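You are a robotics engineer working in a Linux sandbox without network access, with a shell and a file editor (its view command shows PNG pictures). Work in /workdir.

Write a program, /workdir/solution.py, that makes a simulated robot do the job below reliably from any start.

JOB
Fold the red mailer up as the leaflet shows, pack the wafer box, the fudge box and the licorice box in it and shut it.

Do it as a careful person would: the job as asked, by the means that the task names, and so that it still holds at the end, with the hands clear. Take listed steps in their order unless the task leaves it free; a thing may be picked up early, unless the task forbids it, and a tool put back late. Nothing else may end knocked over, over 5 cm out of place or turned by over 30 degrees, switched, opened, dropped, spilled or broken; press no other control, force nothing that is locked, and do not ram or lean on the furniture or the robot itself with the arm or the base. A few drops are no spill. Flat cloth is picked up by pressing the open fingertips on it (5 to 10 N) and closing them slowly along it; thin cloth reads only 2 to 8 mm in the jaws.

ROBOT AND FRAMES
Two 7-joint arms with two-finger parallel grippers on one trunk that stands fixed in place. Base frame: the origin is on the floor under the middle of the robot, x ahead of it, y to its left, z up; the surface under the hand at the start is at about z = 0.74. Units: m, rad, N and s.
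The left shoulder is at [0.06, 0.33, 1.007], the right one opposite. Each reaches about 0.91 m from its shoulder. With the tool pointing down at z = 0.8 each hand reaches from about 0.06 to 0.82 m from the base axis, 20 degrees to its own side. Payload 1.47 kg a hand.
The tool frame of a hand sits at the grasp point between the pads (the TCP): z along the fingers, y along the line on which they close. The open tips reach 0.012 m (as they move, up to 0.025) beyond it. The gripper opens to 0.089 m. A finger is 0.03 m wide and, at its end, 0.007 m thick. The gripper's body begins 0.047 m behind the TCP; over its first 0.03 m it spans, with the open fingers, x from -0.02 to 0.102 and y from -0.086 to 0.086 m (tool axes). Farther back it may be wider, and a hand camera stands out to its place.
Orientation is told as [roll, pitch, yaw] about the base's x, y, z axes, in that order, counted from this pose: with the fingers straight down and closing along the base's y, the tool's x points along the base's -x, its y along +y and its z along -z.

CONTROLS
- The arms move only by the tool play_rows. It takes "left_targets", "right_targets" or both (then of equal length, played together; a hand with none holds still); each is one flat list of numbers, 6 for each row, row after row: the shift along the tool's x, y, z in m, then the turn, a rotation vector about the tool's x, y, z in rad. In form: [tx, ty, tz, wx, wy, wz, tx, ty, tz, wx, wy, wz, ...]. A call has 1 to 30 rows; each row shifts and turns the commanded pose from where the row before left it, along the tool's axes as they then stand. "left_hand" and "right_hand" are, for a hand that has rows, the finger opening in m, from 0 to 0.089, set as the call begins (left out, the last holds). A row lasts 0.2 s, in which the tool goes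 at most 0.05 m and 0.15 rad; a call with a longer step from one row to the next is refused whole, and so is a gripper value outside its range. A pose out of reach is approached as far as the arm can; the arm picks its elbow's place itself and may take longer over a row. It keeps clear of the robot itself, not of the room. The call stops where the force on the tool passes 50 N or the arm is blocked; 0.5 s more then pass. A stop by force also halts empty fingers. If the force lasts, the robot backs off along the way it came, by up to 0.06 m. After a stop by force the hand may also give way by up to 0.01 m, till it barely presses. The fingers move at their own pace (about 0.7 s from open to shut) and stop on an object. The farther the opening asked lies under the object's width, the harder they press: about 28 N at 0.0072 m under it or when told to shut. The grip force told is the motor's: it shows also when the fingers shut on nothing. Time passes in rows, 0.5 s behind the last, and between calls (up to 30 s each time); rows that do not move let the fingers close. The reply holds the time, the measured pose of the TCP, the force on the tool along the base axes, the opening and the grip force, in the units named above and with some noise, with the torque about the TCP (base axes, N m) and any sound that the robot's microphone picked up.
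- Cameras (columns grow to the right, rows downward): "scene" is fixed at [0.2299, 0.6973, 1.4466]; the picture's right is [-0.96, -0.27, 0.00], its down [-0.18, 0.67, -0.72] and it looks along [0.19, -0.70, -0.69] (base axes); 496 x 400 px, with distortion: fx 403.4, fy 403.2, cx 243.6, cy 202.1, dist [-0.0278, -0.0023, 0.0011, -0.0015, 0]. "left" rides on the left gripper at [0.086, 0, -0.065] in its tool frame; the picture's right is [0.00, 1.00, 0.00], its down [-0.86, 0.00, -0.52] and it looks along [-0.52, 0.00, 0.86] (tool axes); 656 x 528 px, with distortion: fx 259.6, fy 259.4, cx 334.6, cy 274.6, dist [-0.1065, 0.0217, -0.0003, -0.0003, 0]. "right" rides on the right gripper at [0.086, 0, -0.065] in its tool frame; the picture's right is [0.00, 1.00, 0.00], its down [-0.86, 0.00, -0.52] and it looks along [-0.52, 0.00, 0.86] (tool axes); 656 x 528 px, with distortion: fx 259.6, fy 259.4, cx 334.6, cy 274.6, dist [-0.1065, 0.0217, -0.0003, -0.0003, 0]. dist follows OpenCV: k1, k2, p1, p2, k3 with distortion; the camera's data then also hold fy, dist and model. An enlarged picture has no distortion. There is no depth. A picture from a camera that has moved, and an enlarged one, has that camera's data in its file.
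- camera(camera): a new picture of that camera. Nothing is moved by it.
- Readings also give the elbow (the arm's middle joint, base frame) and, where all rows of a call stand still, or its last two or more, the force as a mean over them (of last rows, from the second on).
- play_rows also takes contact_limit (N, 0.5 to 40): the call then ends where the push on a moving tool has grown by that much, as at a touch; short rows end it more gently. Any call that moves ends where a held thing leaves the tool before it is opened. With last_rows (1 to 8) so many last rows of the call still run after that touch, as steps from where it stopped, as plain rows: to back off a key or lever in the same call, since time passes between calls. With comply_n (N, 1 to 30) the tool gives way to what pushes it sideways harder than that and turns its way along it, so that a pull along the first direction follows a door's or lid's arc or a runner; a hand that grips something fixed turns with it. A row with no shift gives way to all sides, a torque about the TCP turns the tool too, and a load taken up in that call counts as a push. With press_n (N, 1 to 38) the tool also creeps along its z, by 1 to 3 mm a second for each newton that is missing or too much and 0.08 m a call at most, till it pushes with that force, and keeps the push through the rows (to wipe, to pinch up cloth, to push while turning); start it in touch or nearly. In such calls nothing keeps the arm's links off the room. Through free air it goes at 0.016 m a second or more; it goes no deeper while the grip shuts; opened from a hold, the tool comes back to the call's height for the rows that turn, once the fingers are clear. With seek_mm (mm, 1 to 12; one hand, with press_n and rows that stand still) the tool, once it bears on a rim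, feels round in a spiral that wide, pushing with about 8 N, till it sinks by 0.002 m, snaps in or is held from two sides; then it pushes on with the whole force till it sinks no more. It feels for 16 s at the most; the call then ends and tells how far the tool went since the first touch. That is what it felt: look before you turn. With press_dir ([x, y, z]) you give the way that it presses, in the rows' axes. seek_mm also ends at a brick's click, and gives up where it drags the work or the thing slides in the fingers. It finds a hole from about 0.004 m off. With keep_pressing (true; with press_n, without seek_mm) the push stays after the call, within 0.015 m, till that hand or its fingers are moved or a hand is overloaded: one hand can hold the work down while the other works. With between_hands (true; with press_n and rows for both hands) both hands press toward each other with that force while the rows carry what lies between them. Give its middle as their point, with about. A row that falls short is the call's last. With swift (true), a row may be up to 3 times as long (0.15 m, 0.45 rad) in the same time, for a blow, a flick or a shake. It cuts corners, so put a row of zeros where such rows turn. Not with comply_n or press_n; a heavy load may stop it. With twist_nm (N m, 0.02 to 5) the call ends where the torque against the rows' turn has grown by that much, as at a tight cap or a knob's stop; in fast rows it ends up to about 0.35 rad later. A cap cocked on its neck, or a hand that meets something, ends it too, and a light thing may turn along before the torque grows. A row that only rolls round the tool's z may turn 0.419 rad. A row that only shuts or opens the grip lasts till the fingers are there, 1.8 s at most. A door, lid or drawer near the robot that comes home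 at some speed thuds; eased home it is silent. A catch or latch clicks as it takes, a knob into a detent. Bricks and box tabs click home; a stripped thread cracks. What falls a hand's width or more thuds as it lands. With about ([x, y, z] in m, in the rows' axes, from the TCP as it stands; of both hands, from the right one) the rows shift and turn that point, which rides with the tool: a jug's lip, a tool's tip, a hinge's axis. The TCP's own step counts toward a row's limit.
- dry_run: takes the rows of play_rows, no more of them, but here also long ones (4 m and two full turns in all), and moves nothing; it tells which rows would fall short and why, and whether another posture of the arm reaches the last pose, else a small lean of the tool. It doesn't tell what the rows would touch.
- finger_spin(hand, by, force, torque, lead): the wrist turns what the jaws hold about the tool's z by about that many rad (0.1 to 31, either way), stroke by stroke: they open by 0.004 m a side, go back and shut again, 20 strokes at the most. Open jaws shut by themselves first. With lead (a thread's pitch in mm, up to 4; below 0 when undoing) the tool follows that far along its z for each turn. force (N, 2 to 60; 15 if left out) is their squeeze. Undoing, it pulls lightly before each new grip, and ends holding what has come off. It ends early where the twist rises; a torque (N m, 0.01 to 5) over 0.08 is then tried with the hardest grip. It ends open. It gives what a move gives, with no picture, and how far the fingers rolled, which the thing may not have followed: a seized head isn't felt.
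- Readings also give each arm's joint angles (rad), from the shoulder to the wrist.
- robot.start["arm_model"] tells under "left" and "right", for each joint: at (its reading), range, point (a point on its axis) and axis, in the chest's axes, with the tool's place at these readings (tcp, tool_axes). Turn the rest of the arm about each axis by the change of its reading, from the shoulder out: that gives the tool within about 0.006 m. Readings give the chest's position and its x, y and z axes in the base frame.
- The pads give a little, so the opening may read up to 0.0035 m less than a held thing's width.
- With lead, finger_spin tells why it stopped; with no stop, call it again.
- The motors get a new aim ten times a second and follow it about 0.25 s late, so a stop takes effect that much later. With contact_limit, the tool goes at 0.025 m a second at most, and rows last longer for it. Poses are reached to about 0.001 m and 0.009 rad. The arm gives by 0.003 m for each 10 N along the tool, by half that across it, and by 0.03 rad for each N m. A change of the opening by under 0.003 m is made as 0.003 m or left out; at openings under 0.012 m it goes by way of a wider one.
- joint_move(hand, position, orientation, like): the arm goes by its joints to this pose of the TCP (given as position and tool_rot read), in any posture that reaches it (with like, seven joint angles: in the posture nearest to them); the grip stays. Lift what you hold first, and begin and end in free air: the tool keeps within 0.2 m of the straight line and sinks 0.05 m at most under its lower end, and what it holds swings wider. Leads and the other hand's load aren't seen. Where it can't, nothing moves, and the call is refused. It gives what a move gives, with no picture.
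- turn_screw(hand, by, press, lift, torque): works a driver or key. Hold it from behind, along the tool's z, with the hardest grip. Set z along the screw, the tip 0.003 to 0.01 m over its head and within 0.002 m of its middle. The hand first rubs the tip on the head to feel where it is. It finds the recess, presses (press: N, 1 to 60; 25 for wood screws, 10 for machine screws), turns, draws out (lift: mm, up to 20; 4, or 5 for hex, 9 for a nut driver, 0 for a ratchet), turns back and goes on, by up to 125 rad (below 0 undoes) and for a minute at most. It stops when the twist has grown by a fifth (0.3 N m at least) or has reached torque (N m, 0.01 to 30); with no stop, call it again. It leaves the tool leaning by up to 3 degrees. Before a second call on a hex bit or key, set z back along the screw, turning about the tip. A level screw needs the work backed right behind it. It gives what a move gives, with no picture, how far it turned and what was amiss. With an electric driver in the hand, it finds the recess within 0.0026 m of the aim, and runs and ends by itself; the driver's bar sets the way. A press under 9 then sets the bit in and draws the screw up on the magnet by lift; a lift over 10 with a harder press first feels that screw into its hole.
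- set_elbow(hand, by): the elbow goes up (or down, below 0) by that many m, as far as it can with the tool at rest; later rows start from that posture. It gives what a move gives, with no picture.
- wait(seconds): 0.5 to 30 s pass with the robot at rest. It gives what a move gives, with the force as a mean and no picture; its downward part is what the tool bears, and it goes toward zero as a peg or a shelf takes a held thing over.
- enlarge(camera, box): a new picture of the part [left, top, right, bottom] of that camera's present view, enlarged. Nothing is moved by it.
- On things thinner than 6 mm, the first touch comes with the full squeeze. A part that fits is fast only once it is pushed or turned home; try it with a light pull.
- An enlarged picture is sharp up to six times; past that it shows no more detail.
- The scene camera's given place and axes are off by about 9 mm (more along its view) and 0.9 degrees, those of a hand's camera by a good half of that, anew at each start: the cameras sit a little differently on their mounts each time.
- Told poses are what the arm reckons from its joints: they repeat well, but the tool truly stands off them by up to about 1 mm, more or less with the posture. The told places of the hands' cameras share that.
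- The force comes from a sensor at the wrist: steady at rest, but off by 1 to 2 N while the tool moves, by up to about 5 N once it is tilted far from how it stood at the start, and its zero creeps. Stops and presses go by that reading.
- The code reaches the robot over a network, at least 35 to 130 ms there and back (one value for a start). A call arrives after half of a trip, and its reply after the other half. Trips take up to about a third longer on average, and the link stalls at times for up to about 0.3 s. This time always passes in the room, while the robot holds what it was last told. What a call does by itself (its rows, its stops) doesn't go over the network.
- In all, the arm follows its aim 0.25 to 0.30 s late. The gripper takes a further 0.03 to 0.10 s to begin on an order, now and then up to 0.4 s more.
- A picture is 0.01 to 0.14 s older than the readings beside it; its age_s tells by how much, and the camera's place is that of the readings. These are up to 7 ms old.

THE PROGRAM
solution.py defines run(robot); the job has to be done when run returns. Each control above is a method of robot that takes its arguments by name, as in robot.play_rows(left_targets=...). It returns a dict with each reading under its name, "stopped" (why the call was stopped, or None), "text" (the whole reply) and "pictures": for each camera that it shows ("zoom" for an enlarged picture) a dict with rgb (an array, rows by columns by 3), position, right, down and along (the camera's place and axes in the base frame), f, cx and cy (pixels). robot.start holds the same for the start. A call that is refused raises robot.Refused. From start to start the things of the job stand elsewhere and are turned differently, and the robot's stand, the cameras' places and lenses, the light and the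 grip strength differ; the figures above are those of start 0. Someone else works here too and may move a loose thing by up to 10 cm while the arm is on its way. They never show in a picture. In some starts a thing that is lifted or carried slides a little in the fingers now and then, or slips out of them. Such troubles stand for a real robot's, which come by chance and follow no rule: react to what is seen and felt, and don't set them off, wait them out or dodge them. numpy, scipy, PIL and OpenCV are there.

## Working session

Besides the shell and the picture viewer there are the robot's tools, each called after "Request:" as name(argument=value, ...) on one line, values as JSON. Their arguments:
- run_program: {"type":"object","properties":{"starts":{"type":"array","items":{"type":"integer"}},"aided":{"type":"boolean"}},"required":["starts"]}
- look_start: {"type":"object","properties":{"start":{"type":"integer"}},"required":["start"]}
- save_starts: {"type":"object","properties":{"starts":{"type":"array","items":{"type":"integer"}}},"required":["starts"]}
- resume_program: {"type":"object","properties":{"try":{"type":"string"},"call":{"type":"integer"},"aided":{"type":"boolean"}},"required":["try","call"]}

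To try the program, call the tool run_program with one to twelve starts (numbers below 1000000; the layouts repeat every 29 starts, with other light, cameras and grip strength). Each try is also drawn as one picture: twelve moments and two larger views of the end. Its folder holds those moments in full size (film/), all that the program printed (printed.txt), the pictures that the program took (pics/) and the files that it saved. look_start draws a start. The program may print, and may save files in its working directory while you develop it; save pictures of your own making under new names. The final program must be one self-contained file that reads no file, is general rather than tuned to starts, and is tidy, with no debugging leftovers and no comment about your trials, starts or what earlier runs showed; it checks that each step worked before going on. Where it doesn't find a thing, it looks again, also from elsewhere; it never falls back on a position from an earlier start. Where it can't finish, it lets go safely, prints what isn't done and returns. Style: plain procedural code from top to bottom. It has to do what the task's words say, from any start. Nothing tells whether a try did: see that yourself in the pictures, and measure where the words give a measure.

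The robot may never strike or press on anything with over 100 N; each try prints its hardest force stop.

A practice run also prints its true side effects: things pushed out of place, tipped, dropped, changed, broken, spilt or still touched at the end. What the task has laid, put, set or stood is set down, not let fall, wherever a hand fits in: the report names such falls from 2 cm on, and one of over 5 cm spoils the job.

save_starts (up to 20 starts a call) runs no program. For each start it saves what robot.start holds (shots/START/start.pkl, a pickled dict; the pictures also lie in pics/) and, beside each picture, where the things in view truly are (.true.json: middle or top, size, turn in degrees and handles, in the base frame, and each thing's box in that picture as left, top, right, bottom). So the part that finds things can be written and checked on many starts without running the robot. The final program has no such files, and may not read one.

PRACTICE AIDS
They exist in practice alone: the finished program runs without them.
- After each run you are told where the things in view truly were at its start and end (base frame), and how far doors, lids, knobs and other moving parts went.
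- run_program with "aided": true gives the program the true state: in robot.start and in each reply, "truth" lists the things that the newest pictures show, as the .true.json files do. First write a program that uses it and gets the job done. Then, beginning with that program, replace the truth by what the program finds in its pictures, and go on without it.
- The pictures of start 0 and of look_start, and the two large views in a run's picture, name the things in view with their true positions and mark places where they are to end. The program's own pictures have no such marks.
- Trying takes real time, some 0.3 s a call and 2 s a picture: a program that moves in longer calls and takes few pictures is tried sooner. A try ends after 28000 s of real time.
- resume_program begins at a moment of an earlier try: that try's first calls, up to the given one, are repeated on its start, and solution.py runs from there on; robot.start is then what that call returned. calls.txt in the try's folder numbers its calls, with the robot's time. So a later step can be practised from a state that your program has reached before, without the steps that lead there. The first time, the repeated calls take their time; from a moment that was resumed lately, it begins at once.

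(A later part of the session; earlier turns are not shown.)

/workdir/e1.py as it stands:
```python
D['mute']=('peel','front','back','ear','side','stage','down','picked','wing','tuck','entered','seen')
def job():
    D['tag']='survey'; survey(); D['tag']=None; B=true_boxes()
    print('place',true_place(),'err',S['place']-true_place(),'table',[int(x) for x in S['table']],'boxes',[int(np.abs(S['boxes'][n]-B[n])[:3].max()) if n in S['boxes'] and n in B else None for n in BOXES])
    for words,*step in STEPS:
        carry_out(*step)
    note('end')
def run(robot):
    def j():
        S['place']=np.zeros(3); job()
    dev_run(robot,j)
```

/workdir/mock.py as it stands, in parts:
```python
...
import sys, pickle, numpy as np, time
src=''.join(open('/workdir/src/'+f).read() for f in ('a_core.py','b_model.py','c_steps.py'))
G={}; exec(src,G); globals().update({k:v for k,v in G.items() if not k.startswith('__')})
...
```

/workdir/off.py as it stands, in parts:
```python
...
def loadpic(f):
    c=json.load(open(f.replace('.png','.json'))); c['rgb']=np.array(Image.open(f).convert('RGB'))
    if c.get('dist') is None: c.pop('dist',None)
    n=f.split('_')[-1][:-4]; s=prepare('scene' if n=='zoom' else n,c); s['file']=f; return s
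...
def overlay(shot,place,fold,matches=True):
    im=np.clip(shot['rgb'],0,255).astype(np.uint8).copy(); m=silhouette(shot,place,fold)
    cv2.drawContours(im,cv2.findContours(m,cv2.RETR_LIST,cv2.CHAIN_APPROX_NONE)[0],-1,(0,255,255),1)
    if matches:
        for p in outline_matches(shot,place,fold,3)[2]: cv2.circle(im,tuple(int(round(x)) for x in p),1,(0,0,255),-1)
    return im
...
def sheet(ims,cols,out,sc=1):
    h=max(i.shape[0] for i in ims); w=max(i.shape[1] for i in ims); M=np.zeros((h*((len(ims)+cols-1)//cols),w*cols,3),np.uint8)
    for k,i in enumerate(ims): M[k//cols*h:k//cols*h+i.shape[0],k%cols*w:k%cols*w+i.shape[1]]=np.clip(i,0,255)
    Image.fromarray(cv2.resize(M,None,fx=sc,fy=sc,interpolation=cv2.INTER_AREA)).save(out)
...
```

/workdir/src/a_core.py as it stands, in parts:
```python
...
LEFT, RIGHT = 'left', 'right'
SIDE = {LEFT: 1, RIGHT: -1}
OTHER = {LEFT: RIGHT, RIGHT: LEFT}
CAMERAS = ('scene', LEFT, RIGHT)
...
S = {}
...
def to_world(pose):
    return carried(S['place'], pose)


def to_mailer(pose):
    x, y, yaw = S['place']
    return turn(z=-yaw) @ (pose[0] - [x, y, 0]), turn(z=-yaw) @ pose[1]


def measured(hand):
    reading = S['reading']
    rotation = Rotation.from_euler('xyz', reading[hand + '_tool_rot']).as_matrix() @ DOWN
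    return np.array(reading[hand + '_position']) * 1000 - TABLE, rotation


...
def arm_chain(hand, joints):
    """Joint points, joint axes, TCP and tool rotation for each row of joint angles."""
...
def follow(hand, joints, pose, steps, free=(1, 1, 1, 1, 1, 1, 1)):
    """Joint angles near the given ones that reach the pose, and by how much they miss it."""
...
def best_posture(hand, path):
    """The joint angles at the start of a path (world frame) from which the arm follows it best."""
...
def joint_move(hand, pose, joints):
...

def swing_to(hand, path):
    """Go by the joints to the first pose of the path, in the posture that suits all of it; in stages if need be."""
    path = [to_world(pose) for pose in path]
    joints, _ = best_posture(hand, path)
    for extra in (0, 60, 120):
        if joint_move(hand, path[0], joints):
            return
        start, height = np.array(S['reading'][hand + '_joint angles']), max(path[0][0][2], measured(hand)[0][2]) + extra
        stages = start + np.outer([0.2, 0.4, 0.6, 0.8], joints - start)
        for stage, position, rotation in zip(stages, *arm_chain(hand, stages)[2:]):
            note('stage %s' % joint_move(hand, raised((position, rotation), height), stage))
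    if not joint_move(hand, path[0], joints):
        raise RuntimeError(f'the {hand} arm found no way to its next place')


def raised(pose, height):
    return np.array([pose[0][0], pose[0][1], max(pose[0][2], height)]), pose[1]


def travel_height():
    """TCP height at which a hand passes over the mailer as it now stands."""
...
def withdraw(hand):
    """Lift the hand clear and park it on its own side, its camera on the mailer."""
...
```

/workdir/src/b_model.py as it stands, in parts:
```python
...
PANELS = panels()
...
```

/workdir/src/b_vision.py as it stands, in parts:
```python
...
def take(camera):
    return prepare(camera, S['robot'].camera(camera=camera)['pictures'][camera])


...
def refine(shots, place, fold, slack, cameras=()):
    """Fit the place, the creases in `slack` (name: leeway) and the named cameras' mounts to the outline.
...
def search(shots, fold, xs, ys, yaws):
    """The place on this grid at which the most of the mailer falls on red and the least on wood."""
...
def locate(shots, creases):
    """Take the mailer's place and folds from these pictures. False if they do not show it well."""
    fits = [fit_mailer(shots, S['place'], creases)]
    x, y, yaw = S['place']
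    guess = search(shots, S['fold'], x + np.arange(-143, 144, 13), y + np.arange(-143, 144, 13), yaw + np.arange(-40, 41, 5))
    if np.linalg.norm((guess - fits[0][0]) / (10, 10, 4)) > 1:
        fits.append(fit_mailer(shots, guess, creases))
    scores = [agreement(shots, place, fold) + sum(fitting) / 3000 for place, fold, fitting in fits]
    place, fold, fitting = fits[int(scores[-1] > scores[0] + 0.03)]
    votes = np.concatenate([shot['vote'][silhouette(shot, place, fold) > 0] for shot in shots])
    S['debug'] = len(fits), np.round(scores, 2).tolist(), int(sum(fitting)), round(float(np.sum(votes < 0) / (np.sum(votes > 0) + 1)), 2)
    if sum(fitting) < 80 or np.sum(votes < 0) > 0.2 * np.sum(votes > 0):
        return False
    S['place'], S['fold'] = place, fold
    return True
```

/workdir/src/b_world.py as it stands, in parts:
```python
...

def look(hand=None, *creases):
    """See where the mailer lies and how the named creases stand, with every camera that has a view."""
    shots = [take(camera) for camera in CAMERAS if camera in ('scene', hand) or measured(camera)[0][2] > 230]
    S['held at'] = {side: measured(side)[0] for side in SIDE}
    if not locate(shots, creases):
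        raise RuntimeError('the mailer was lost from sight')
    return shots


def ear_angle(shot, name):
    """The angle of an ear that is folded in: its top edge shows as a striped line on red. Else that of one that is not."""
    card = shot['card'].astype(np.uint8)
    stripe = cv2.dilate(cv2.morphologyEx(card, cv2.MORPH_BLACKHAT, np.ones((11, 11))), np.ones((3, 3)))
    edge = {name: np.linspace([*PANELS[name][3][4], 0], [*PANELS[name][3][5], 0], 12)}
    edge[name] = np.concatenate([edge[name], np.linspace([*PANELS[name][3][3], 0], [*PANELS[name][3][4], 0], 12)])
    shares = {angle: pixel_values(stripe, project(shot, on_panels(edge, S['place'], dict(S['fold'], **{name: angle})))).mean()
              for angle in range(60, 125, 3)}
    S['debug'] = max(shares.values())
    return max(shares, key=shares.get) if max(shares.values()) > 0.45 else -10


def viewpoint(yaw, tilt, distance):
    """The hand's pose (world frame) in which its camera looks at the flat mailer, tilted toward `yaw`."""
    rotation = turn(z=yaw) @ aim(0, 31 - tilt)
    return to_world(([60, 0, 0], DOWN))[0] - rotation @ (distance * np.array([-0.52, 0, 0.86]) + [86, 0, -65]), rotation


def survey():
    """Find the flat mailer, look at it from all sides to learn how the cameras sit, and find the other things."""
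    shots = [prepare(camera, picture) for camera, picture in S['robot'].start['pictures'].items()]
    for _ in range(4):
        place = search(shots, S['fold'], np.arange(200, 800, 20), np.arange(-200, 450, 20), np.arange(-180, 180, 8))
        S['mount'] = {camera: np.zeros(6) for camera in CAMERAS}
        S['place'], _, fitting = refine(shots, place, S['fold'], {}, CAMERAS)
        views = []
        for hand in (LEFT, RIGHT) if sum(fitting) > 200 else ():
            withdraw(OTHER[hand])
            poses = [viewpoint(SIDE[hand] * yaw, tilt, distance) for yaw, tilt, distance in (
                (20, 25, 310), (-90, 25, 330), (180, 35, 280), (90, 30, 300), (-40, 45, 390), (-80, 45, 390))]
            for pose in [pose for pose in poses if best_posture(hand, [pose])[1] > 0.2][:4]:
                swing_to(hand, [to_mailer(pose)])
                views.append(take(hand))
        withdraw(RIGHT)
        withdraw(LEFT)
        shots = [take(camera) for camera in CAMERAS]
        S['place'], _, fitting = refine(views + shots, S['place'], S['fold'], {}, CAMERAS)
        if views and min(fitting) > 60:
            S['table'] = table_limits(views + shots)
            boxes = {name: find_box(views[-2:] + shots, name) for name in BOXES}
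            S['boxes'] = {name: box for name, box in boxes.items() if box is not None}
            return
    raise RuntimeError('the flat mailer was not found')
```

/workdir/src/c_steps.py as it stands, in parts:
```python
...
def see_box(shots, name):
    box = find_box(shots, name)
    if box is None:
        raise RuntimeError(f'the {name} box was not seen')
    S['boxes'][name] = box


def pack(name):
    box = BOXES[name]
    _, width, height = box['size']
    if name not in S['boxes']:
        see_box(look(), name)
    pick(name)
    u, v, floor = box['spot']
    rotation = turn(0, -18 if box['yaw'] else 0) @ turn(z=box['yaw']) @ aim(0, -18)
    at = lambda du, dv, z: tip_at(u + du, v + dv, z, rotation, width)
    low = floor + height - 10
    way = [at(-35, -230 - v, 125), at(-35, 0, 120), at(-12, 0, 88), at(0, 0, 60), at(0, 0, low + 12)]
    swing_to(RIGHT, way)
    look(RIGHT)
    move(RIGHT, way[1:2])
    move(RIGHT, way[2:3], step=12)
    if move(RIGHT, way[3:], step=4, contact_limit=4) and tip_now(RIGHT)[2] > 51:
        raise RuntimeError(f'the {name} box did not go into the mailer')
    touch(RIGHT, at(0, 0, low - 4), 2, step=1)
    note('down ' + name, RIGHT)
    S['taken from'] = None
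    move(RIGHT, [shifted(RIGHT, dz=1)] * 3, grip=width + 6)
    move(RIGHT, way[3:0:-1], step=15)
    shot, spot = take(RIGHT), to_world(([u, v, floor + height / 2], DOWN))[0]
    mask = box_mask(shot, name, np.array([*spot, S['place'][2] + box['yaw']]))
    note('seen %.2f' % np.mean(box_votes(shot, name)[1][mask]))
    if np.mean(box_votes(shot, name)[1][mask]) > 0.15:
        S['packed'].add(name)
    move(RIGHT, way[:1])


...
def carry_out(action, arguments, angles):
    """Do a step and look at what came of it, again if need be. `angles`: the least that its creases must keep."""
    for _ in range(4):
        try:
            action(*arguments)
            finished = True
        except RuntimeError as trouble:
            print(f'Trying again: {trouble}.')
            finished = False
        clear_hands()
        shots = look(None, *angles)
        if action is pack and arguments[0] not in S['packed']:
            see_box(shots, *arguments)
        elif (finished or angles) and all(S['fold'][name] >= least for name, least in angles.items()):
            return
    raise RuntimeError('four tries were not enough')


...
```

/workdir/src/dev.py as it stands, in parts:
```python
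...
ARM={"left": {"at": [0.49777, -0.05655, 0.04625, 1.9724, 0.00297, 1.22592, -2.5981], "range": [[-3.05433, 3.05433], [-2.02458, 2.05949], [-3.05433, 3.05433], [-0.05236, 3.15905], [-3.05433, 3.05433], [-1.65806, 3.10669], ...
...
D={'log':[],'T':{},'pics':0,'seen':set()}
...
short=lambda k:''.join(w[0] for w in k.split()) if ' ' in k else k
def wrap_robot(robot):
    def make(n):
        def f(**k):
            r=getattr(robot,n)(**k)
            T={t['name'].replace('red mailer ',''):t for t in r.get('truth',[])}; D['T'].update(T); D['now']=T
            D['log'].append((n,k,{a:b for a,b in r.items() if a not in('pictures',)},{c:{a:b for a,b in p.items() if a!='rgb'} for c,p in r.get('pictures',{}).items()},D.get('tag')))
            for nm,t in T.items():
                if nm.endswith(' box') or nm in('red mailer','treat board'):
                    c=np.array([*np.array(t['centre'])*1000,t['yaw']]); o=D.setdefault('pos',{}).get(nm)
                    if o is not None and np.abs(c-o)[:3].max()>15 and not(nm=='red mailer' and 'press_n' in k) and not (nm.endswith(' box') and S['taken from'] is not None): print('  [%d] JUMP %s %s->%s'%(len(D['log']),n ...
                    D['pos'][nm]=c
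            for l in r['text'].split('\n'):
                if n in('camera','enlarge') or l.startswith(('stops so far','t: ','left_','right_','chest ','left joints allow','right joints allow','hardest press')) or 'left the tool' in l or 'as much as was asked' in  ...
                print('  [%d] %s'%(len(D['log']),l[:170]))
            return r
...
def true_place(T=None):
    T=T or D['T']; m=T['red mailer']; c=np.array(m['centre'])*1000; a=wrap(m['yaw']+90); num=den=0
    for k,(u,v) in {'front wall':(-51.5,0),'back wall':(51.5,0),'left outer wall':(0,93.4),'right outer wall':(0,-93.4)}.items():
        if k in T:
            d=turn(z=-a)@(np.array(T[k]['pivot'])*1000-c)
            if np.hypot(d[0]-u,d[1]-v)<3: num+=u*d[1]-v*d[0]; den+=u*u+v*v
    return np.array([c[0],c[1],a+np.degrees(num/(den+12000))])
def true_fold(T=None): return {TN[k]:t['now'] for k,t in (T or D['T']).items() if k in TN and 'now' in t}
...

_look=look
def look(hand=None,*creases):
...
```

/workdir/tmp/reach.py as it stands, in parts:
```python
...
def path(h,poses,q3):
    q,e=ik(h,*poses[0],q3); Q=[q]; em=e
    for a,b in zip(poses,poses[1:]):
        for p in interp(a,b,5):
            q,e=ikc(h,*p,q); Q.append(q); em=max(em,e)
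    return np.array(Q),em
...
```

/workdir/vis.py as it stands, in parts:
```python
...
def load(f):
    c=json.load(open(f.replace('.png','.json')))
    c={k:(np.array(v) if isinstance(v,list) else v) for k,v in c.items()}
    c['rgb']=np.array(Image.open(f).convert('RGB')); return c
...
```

View /workdir/runs/088_start47/film.png

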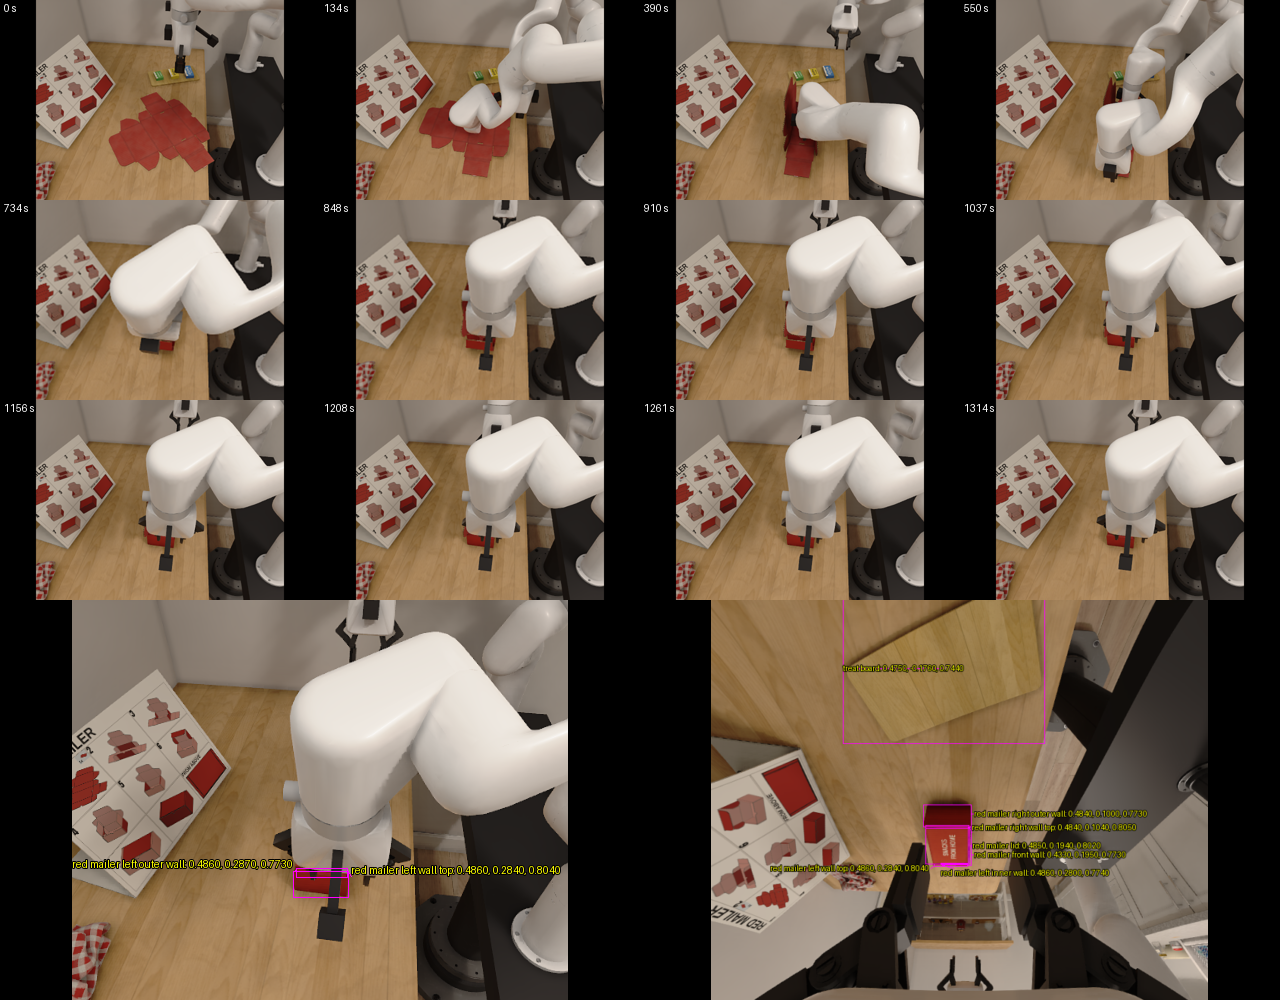

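```bash
cd /workdir
python3 tmp/lg.py 088:29 144 153 o q | cut -c1-250; cat tmp/e2.py | head -30; cat off.py | head -60
```

```text
144 camer M[378.  166.    8.3] back=34 front=85 rfe=-15 lfe=-15 approach:fold_back_wall
145 play_ l n5  tip[262.9 -46.3  79. ] F[1. 0. 0.] w0 other[385.1 -32.2  25.1] F[ 2. -1. 25.] q[-0.63, 1.01, 1.29, 1.72, -1.2, 1.17, -2.02]  
146 play_ l n30  tip[  5.5 -46.3 187.1] F[ 1. -0.  0.] w0 other[385.1 -32.2  25.1] F[ 2. -1. 25.] q[-1.14, 0.86, 1.98, 2.3, -0.81, 1.36, -1.76] lid=7 back=104 tuck=2 
147 play_ l n10  tip[-72.  -47.  136.7] F[ 1. -0.  1.] w0 other[385.1 -32.2  25.1] F[ 2. -2. 25.] q[-1.18, 0.9, 2.04, 2.55, -0.85, 1.24, -1.58] back=131 
148 play_ l n17  tip[  7.3 -46.6  41.1] F[ 4.  4. 14.] w0 other[385.  -32.2  25.1] F[ 2. -2. 25.] q[-0.82, 1.04, 1.41, 2.14, -0.79, 1.28, -1.93] lid=11 back=141 rbe=-7 lbe=-7 
149 wait lid=5 back=146 rbe=-24 lbe=-24 
150 play_ l n12  tip[-63.3 -46.5 221.2] F[-0.  0. -0.] w0 other[385.1 -32.2  25.1] F[ 2. -2. 25.] q[-1.04, 0.92, 1.94, 2.15, -0.47, 1.57, -1.81] lid=1 back=87 rbe=-11 lbe=-11 
151 play_ l n3  tip[-63.3 -46.4 287.5] F[-0.  0. -0.] w0 other[385.1 -32.2  25.1] F[ 2. -2. 25.] q[-1.02, 0.88, 2.03, 1.99, -0.4, 1.72, -1.8]  
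152 joint l n0  tip[-46.9 -88.3 246.7] F[ 4.  3. -0.] w0 other[386.  -33.4  27.6] F[-1. -4.  9.] q[-0.92, 0.55, 1.74, 1.94, -0.18, 1.54, -1.11] M[380.  164.    8.1]  
import sys; sys.path.insert(0,'/workdir'); sys.path.insert(0,'/workdir/tmp')
from v2 import *
def calib2(run,DS):
    reset(); sv=[o for o in DS if o['tag']=='survey']
    shots=[loadpic(f) for o in sv for f in o['files']]; refine(shots,sv[0]['place'],S['fold'],{},CAMERAS); return len(sv)
if __name__=='__main__':
  ims=[]
  for run in sys.argv[1:]:
    DS=dataset(run); n=calib(run,DS) if run<'087' else calib2(run,DS)
    for o in DS:
        if o['tag'] and o['tag'].startswith('fold_ears'):
            shots=[loadpic(f) for f in o['files']]; s=shots[0] if run<'087' else shots[-1]; S['place']=o['place']; S['fold']=dict(o['fold'])
            for e in ('back','front'): n_=s['camera']+' %s ear'%e; S['fold'][n_]=96
            locate([s]+[x for x in shots if x['camera']=='scene'],())
            for e in ('back','front'): n_=s['camera']+' %s ear'%e; print(run,short(n_),ear_angle(s,n_),'%.2f'%S['debug'],o['fold'][n_],end=' | ')
            print()
# offline access to the program's vision
import sys,glob,json,pickle,numpy as np,cv2,time
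from PIL import Image
np.set_printoptions(precision=1,suppress=True,linewidth=200)
src=''.join(open(f).read() for f in ['/workdir/src/a_core.py']+sorted(glob.glob('/workdir/src/b_*.py'))+['/workdir/src/c_steps.py','/workdir/src/dev.py'])
exec(src,globals())
def loadpic(f):
    c=json.load(open(f.replace('.png','.json'))); c['rgb']=np.array(Image.open(f).convert('RGB'))
    if c.get('dist') is None: c.pop('dist',None)
    n=f.split('_')[-1][:-4]; s=prepare('scene' if n=='zoom' else n,c); s['file']=f; return s
def reset(): S['mount']={c:np.zeros(6) for c in('left','right','scene')}; S['fold']={n:0. for n in PANELS}
def overlay(shot,place,fold,matches=True):
    im=np.clip(shot['rgb'],0,255).astype(np.uint8).copy(); m=silhouette(shot,place,fold)
    cv2.drawContours(im,cv2.findContours(m,cv2.RETR_LIST,cv2.CHAIN_APPROX_NONE)[0],-1,(0,255,255),1)
    if matches:
        for p in outline_matches(shot,place,fold,3)[2]: cv2.circle(im,tuple(int(round(x)) for x in p),1,(0,0,255),-1)
    return im
def topview(shot,place,ur,vr,res,z=3):
    u=np.arange(*ur,res); v=np.arange(vr[1],vr[0],-res); P=np.stack([*np.meshgrid(u,v),np.full((len(v),len(u)),z)],-1)@turn(z=place[2]).T+[place[0],place[1],0]
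    return cv2.remap(shot['rgb'],project(shot,P).astype(np.float32),None,cv2.INTER_CUBIC)
def sheet(ims,cols,out,sc=1):
    h=max(i.shape[0] for i in ims); w=max(i.shape[1] for i in ims); M=np.zeros((h*((len(ims)+cols-1)//cols),w*cols,3),np.uint8)
    for k,i in enumerate(ims): M[k//cols*h:k//cols*h+i.shape[0],k%cols*w:k%cols*w+i.shape[1]]=np.clip(i,0,255)
    Image.fromarray(cv2.resize(M,None,fx=sc,fy=sc,interpolation=cv2.INTER_AREA)).save(out)
reset()
```

```bash
cd /workdir && python3 tmp/lg.py 088:46 180 190 | cut -c1-200; python3 - <<'E'
import pickle,numpy as np
L=pickle.load(open('/workdir/runs/088_start46/log.pkl','rb'))
for i,(n,k,r,p,t) in enumerate(L):
    if 464<i<560 and n!='camera' and ('right_targets' in k or k.get('hand')=='right'):
        B={t['name'][:3]:np.round(np.array(t['centre'])*1000).astype(int).tolist() for t in r.get('truth',[]) if t['name'].endswith(' box')}
        if r['right_gripper_force']>1 or r['stopped'] or 'right_hand' in k: print(i+1,n[:2],k.get('right_hand',''),'%.0f/%.1f'%(r['right_gripper_width']*1000,r['right_gripper_force']),str(r['stopped'] or '')[:60],np.round(np.array(r['right_position'])*1000).astype(int))
import json,glob
P=[]
for s in range(29): P.append(np.round(np.array(json.load(open(glob.glob('/workdir/shots/%d/pics/*scene.json'%s)[0]))['position'])*100).astype(int).tolist())
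print(P)
E
```

```text
180 play_ l n10  tip[  1.  190.9  45.1] F[-0. -0. -0.] w74 M[394.  184.   -3.1] back=86 rbe=-9 lbe=-9 front=85 rfe=-15 lfe=-15 
181 play_ l n2  tip[  0.2 190.6   1.1] F[-0. -0.  0.] w74  
182 play_ l n6 c4 tip[  1.2 191.1  -3.7] F[-1. -0.  1.] w74  
183 play_ l n8 p20 tip[  1.4 190.9  -5. ] F[-4.  0. 21.] w77  
184 play_ l n24 p20 tip[  5.2 194.7  -5.8] F[-6. -6. 18.] w77 M[458.  256.  -14.1] back=79 
185 play_ l n10  tip[  3.6 196.2  53.1] F[-1. -0.  0.] w74  
186 play_ l n9  tip[  5.2 194.5 285.9] F[-0.  0. -0.] w74  
187 camer  slide_to:slide_for_sides
188 camer  slide_to:slide_for_sides
189 camer  slide_to:slide_for_sides
190 play_ l n1  tip[  5.3 194.7 286.1] F[-1. -0.  0.] w74  
468 pl 0.062 62/0.0  [ 413 -210  824]
472 pl 0.037 40/7.7  [ 413 -209  779]
473 pl  37/0.0 stopped in row 4 (right hand): the held thing left the tool; [ 413 -210  890]
482 pl 0.062 62/0.0  [ 415 -212  824]
486 pl 0.037 40/5.7  [ 416 -212  780]
487 pl  40/6.1  [ 416 -212  890]
488 jo  40/6.2  [ 421 -177  914]
489 jo  40/6.1  [ 424 -134  926]
490 jo  40/6.4  [421 -81 923]
491 jo  40/6.0  [406 -20 908]
492 jo  40/5.9  [373  45 887]
496 pl  40/6.7  [422 241 883]
497 pl  40/7.2  [444 236 851]
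498 pl  40/6.2  [455 233 786]
499 pl  40/6.0 stopped in row 14 (right hand): the force on the tool change [455 233 774]
500 pl 0.046 46/0.0  [455 233 775]
512 pl 0.066 67/0.1  [ 467 -144  826]
516 pl 0.041 43/4.8  [ 465 -143  781]
517 pl  43/4.8  [ 466 -144  892]
518 jo  43/4.6  [373  46 887]
522 pl  43/4.6  [435 296 883]
523 pl  43/4.4  [457 291 851]
524 pl  43/5.3  [469 288 787]
525 pl  43/5.0 stopped in row 13 (right hand): the force on the tool change [469 288 775]
526 pl 0.05 50/0.1  [468 288 776]
538 pl 0.066 66/0.0  [514 -73 825]
542 pl 0.041 43/4.5  [514 -73 780]
543 pl  43/4.5  [514 -73 889]
544 jo  43/5.1  [364  40 886]
548 pl  43/5.1  [420 264 880]
549 pl  43/5.1  [442 258 848]
550 pl  43/4.7  [453 255 805]
551 pl  43/4.4 stopped in row 9 (right hand): the force on the tool changed [454 255 800]
552 pl 0.05 50/0.1  [454 255 801]
[[23, 70, 145], [41, 48, 161], [44, 63, 150], [33, 95, 152], [34, 61, 152], [34, 47, 159], [22, 87, 175], [-18, 92, 205], [9, 69, 134], [32, 74, 146], [35, 54, 150], [14, 138, 167], [-11, 77, 152], [31, 71, 145], [37, 51, 156], [41, 120, 204], [17, 75, 138], [20, 78, 138], [18, 71, 141], [20, 77, 133], [9, 70, 140], [-26, 85, 163], [3, 90, 157], [34, 7, 173], [47, 80, 138], [19, 55, 151], [15, 57, 183], [41, 61, 158], [34, 77, 136]]
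```

```bash
cd /workdir && cat ds.py; cat > tmp/s1.py <<'E'
import sys; sys.path.insert(0,'/workdir')
from off import *
fs=sorted(glob.glob('/workdir/runs/088_start31/pics/*.png')); print(len(fs),[f[-13:] for f in fs[:16]])
shots=[loadpic(f) for f in fs[3:14]]
pl,_,fit=refine(shots,np.array([526,63,53.]),S['fold'],{},CAMERAS); print(pl,fit)
sheet([overlay(s,pl,S['fold']) for s in [loadpic(f) for f in fs[:3]]+shots[-3:]],3,'/workdir/tmp/o.png',0.6)
E
python3 tmp/s1.py
```

```text
# dataset of looks with truth
from off import *
def dataset(run):
    d='/workdir/runs/'+run; L=pickle.load(open(d+'/log.pkl','rb')); files=sorted(glob.glob(d+'/pics/*.png')); out=[]; TT={}; last=None; k=0; reading=None
    files=[f for f in files if not os.path.basename(f).startswith('000_')]
    for i,(n,kw,r,p,tag) in enumerate(L):
        TT.update({t['name'].replace('red mailer ',''):t for t in r.get('truth',[])})
        if 'left_position' in r: reading=r
        if n in('camera','enlarge'):
            if last!=i-1: out.append(dict(call=i+1,tag=tag,files=[],reading=reading,fresh=set()))
            last=i; o=out[-1]; o['files'].append(files[k]); k+=1; D['T']=TT
            o['fresh']|=set(true_fold({t['name'].replace('red mailer ',''):t for t in r.get('truth',[])} or {'x':{}}))
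            if 'red mailer' in TT: o.update(place=true_place(TT),fold=dict({n:0. for n in PANELS},**true_fold(TT)),boxes=true_boxes())
    return out
import os
47 ['/000_left.png', '000_right.png', '000_scene.png', '/005_left.png', '/008_left.png', '/010_left.png', '/013_left.png', '018_right.png', '021_right.png', '023_right.png', '026_right.png', '029_scene.png', '/030_left.png', '031_right.png', '/034_left.png', '/037_left.png']
[526.2  62.   53.2] [np.int64(268), np.int64(276), np.int64(292), np.int64(279), np.int64(254), np.int64(274), np.int64(289), np.int64(293), np.int64(50), np.int64(294), np.int64(295)]
```

View /workdir/tmp/o.png

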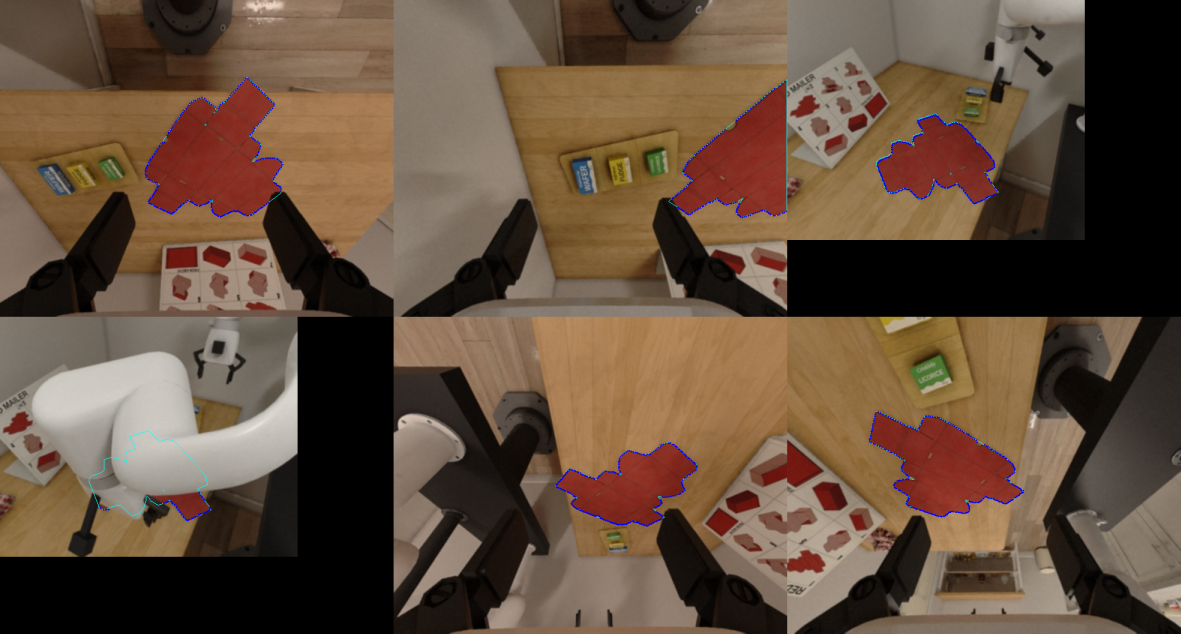

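```bash
cd /workdir && cat > tmp/j1.py <<'E'
import sys; sys.path.insert(0,'/workdir')
from off import *
S['arm_model']=ARM; S['chest']=np.array([0,0,267.])
def body(hand,q):
    P,_,t,R=arm_chain(hand,q)
    return np.concatenate([np.linspace(P[:,3],P[:,4],8,axis=1),np.linspace(P[:,4],P[:,6],3,axis=1),np.linspace(P[:,6],t-40*R[:,:,2],3,axis=1),(t+R@[90,0,-80])[:,None]],1),t
for d in sorted(glob.glob('/workdir/runs/08[578]_*')):
    L=pickle.load(open(d+'/log.pkl','rb')); prev=None; o=[]
    for i,(n,k,r,p,tag) in enumerate(L):
        if n=='joint_move' and prev:
            h=k['hand']; a=np.array(prev[h+'_joint angles']); b=np.array(k['like'] if r['stopped'] else r[h+'_joint angles'])
            B,t=body(h,np.linspace(a,b,15)); O=body(OTHER[h],np.array([prev[OTHER[h]+'_joint angles']]))[0][0]
            g=np.linalg.norm(B[:,:,None]-O,axis=3).min((1,2))
            if g.min()<190: o.append('%d%s %.0f(%.0f,%.0f)dip%.0f'%(i+1,h[0],g.min(),g[0],g[-1],min(t[0,2],t[-1,2])-t[:,2].min()))
        if 'left_position' in r: prev=r
    print(d[-11:],' '.join(o))
E
python3 tmp/j1.py
```

```text
/085_start1 83r 121(442,121)dip0 113r 171(171,442)dip0 132r 88(435,88)dip0 141l 127(138,196)dip0
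085_start17 9r 138(258,141)dip0 12r 141(141,560)dip0 15l 158(347,398)dip3 47r 120(430,120)dip0 77r 164(164,430)dip0 208r 165(274,165)dip0
087_start35 32r 122(422,122)dip0 57r 173(173,421)dip0 153l 165(165,344)dip0
087_start46 19r 154(273,155)dip2 22r 156(156,561)dip0 68r 120(438,120)dip0 93r 165(165,439)dip0 109l 185(335,197)dip12
088_start29 9l 157(289,158)dip0 12l 158(158,560)dip0 19r 181(314,181)dip0 22r 181(181,559)dip0 53r 121(431,121)dip0 78r 166(166,431)dip0 142l 174(459,184)dip58 152l 68(145,458)dip139
088_start31 5l 187(218,330)dip0 9l 167(320,167)dip0 12l 168(168,558)dip0 28l 186(217,329)dip0 32l 168(320,168)dip0 35l 168(168,557)dip0 51l 185(216,328)dip0 55l 168(321,168)dip0 58l 168(168,561)dip0 74l 186(217,329)dip0 78l 168(322,168)dip0 81l 168(168,558)dip0
088_start46 19r 156(274,156)dip3 22r 156(156,560)dip0 68r 121(439,121)dip0 93r 164(164,439)dip0 109l 184(333,196)dip13 333r 181(404,181)dip0
088_start47 15r 153(208,288)dip0 68r 121(449,121)dip0 93r 170(170,450)dip0 109l 189(329,196)dip0 719l 155(155,424)dip0
```

```bash
cd /workdir && cat >> tmp/j1.py <<'E'
print()
for d,c in (('088_start29',152),('088_start29',142),('085_start1',141),('088_start46',109)):
    L=pickle.load(open('/workdir/runs/'+d+'/log.pkl','rb')); n,k,r,p,tag=L[c-1]; prev=[x[2] for x in L[:c-1] if 'left_position' in x[2]][-1]
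    h=k['hand']; a=np.array(prev[h+'_joint angles']); b=np.array(k['like']); print(a.round(2).tolist(),b.round(2).tolist())
    O=body(OTHER[h],np.array([prev[OTHER[h]+'_joint angles']]))[0][0]
    st=np.linspace(a,b,6); _,_,t,R=arm_chain(h,st); line=np.linspace(t[0],t[-1],6)
    Q=[follow(h,q[None],(l,Rr),10)[0][0] for q,l,Rr in zip(st,line,R)]
    for QQ in (st,Q):
        B,t2=body(h,np.concatenate([np.linspace(QQ[i],QQ[i+1],4)[:3] for i in range(5)]+[b[None]])); g=np.linalg.norm(B[:,:,None]-O,axis=3).min((1,2)); print(g.round(0).astype(int),t2[:,2].astype(int))
E
python3 tmp/j1.py | tail -12
```

```text
[-1.02, 0.88, 2.03, 1.99, -0.4, 1.72, -1.8] [-0.42, -0.2, 0.0, 2.05, 0.24, 1.41, 1.1]
[145 130 123  82  65  89 135 187 241 284 312 339 367 396 426 458] [309 275 245 218 196 179 167 161 161 166 177 194 215 240 269 299]
[145 155 171 160 141 147 176 213 261 315 340 363 389 410 433 458] [309 304 303 307 299 298 305 298 298 303 300 299 301 298 298 299]
[-0.44, -0.2, 0.01, 2.05, 0.24, 1.42, 1.09] [-0.65, 0.94, 1.5, 1.61, -1.09, 1.4, -2.14]
[459 444 430 416 402 384 364 335 295 259 226 199 180 171 172 183] [299 276 254 234 215 198 183 171 162 156 154 157 164 177 195 217]
[459 438 416 395 376 358 341 313 275 241 214 193 179 175 176 183] [299 292 287 283 275 270 266 258 253 250 240 234 234 221 215 217]
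[-0.08, -0.07, 0.01, 2.35, 0.0, 0.81, -1.64] [-0.34, 0.75, 0.6, 1.3, -0.42, 1.22, -2.5]
[138 134 130 128 127 127 128 131 135 140 147 155 164 174 185 197] [153 155 156 157 157 157 156 156 155 155 154 154 154 154 154 153]
[138 134 131 128 128 129 131 135 140 146 152 160 169 177 187 197] [153 154 154 153 153 153 153 153 153 153 153 153 153 154 154 153]
[-0.36, -0.21, -0.05, 2.05, 0.23, 1.41, 1.11] [-0.77, 0.8, 1.2, 1.65, -0.79, 1.25, -2.41]
[333 321 310 300 290 281 270 260 252 237 216 198 186 181 184 195] [300 281 262 243 226 209 193 178 165 154 145 140 137 139 144 154]
[333 320 308 296 286 277 270 264 260 257 237 220 207 196 191 195] [300 290 280 271 260 250 242 230 220 212 200 190 183 168 158 154]
```

```bash
cd /workdir && python3 - <<'E'
import pickle,numpy as np
L=pickle.load(open('/workdir/runs/088_start46/log.pkl','rb')); last=None
for i,(n,k,r,p,t) in enumerate(L[:300]):
    v=[x['now'] for x in r.get('truth',[]) if x['name'].endswith('back wall')]
    if i>165 and v and (last is None or abs(v[0]-last)>0.6): print(i+1,n[:2],v[0],end='|'); last=v[0]
print(L[183][2]['text'][:700])
E
ls runs/088_start46/pics | sed -n 1,400p | awk -F_ '$1>174 && $1<195' | tr '\n' ' '
```

```text
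167 jo 85.9|184 pl 79.4|207 pl 91.7|208 pl 88.9|209 pl 89.7|211 pl 89.0|213 pl 85.9|252 pl 91.1|253 pl 89.8|258 pl 86.1|t: 345.5
left_position: [0.5108, 0.4435, 0.7584]
left_tool_rot: [0.011, 0.0, 1.386]
left_ft_force: [-7.0, -4.5, 18.4]
left_wrist_torque: [0.03, 0.51, 0.1]
left_gripper_width: 0.0771
left_gripper_force: 8.4
left_joint angles: [-0.218, 0.361, -0.028, 2.253, 0.01, 0.538, -2.007]
left_elbow: [0.2091, 0.3641, 1.263]
right_position: [0.44, -0.1403, 1.04]
right_tool_rot: [0.0, -0.264, 1.571]
right_ft_force: [-0.3, 0.0, 0.4]
right_wrist_torque: [-0.02, -0.03, -0.01]
right_gripper_width: 0.0669
right_gripper_force: 0.1
right_joint angles: [-0.71, -0.438, 0.873, 2.11, 0.611, 1.339, 1.538]
right_elbow: [0.0151, -0.2379, 1.2869]
left joints allow a turn about the tool's z of: [1.745, -5.76]
chest positi
175_right.json 175_right.png 183_scene.json 183_scene.png 184_left.json 184_left.png 
```

```bash
cd /workdir && cat > tmp/ed.py <<'E'
def sub(f,a,b,n=1):
    s=open(f).read(); assert s.count(a)>=1,(f,a); open(f,'w').write(s.replace(a,b) if n==0 else s.replace(a,b,n))
def func(f,name,new):
    import re
    s=open(f).read(); a=s.index('def %s('%name); m=re.search(r'\n\n\n(?=\S)',s[a:]); b=a+m.start() if m else len(s.rstrip('\n'))
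    open(f,'w').write(s[:a]+new.strip('\n')+s[b:])
A,M,V,W,C=['/workdir/src/'+x for x in('a_core.py','b_model.py','b_vision.py','b_world.py','c_steps.py')]
E
cat > tmp/p1.py <<'E'
from ed import *
func(A,'swing_to','''
def swing_to(hand, path):
    """Go by the joints to the first pose of the path, in the posture that suits all of it.

    Where the hand would swing down or toward the other arm, it goes in stages that keep it from that.
    """
    path, outward = [to_world(pose) for pose in path], np.array([0, SIDE[hand], 1])
    joints, _ = best_posture(hand, path)
    for extra in (0, 20, 80):
        stages = np.linspace(S['reading'][hand + '_joint angles'], joints, 6)[1:-1]
        line = np.linspace(measured(hand)[0], path[0][0], 6)[1:-1] + [0, 0, extra]
        positions, rotations = arm_chain(hand, stages)[2:]
        strays = np.maximum((line - positions) * outward, 0)
        if extra or strays.max() > 45:
            for stage, position, rotation in zip(stages, positions + strays * outward, rotations):
                joint_move(hand, (position, rotation), stage)
        if joint_move(hand, path[0], joints):
            return
    raise RuntimeError(f'the {hand} arm found no way to its next place')
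''')
sub(V,"if sum(fitting) < 80 or np.sum(votes < 0) > 0.2 * np.sum(votes > 0):","if sum(fitting) < 25 or np.sum(votes < 0) > 0.35 * np.sum(votes > 0):")
sub(W,"""        views = []
        for hand""","""        views, overviews = [], []
        for hand""")
sub(W,"""                views.append(take(hand))
        withdraw(RIGHT)
        withdraw(LEFT)
        shots = [take(camera) for camera in CAMERAS]
        S['place'], _, fitting = refine(views + shots, S['place'], S['fold'], {}, CAMERAS)
        if views and min(fitting) > 60:
""","""                views.append(take(hand))
                overviews += [take('scene')] if hand == LEFT else []
        withdraw(RIGHT)
        withdraw(LEFT)
        overview = max(overviews + [take('scene')], key=lambda shot: shot['card'].sum())
        shots = [overview, take(LEFT), take(RIGHT)]
        S['place'], _, fitting = refine(shots + views, S['place'], S['fold'], {}, CAMERAS)
        if views and min(fitting[1:]) > 60:
""")
sub(W,"""def ear_angle(""",'''def look_round(creases):
    """Look with both hands parked. If that does not show the mailer, look from elsewhere and doubt every crease."""
    shots = [take(camera) for camera in CAMERAS]
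    for hand, yaw in ((LEFT, 20), (RIGHT, -20), (LEFT, -60), (None, 0)):
        if locate(shots, creases):
            return shots
        if hand:
            swing_to(hand, [to_mailer(viewpoint(yaw, 20, 470))])
            shots, creases = shots + [take(hand)], [name for name in PANELS if name != 'floor']
            withdraw(hand)
    raise RuntimeError('the mailer was not found again')


def ear_angle(''')
sub(C,"shots = look(None, *angles)","shots = look_round(angles)")
sub(C,"see_box(look(), name)","see_box(look_round(()), name)")
sub(W,"def look(hand=None, *creases):","def look(hand, *creases):")
E
cd tmp && python3 p1.py && cd .. && python3 - <<'E'
s=open('/workdir/src/dev.py').read()
s=s[:s.index('_look=look')]+'''def _watch(f,getc):
    def g(*a):
        import sys
        creases=getc(a); D['tag']=sys._getframe(1).f_code.co_name+':'+sys._getframe(2).f_code.co_name; tag=D['tag']
        try: return f(*a)
        finally:
            D['tag']=None
            if 'red mailer' in D['T']:
                e=S['place']-true_place(); F=true_fold(); c=' '.join('%s=%.0f/%.0f'%(short(k),S['fold'][k],F.get(k,-99)) for k in creases)
                bad=(np.abs(e).max()>3.5 or abs(e[2])>1.5) and S['fold']['floor']<5 or S['debug'][2]<45 or S['debug'][3]>0.2
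                if bad: print('  [%d] look %s err %s %s'%(len(D['log']),tag,e,S['debug']))
                if c: print(' ',len(D['log']),c,end='')
    return g
look=_watch(look,lambda a:a[1:]); look_round=_watch(look_round,lambda a:list(a[0]))
'''
s=s.replace("and not(nm=='red mailer' and 'press_n' in k)","and not(nm=='red mailer' and ('press_n' in k or max(c[2],o[2])>746))")
open('/workdir/src/dev.py','w').write(s)
E
sed -i "s/^D\['mute'\]=(/D['mute']=('rolled','pressed',/" e1.py; ./build.sh; cat >> tmp/j1.py <<'E'
print('blend')
for d,c in (('088_start29',152),('088_start29',142)):
    L=pickle.load(open('/workdir/runs/'+d+'/log.pkl','rb')); n,k,r,p,tag=L[c-1]; prev=[x[2] for x in L[:c-1] if 'left_position' in x[2]][-1]
    h=k['hand']; a=np.array(prev[h+'_joint angles']); b=np.array(k['like'])
    O=body(OTHER[h],np.array([prev[OTHER[h]+'_joint angles']]))[0][0]
    st=np.linspace(a,b,6); _,_,t,R=arm_chain(h,st); line=np.linspace(t[0],t[-1],6); ow=np.array([0,1,1]); line=t+np.maximum((line-t)*ow,0)*ow
    QQ=[follow(h,q[None],(l,Rr),10)[0][0] for q,l,Rr in zip(st,line,R)]
    B,t2=body(h,np.concatenate([np.linspace(QQ[i],QQ[i+1],4)[:3] for i in range(5)]+[b[None]])); g=np.linalg.norm(B[:,:,None]-O,axis=3).min((1,2)); print(g.round(0).astype(int),t2[:,2].astype(int))
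E
python3 tmp/j1.py | tail -3
```

```text
blend
[145 156 172 162 141 146 176 214 264 318 341 365 391 411 434 458] [309 304 304 307 298 298 305 300 299 303 299 299 301 298 298 299]
[459 445 431 418 401 384 368 329 286 248 216 191 174 171 175 183] [299 292 287 283 275 270 266 258 252 250 240 234 234 222 217 217]
```

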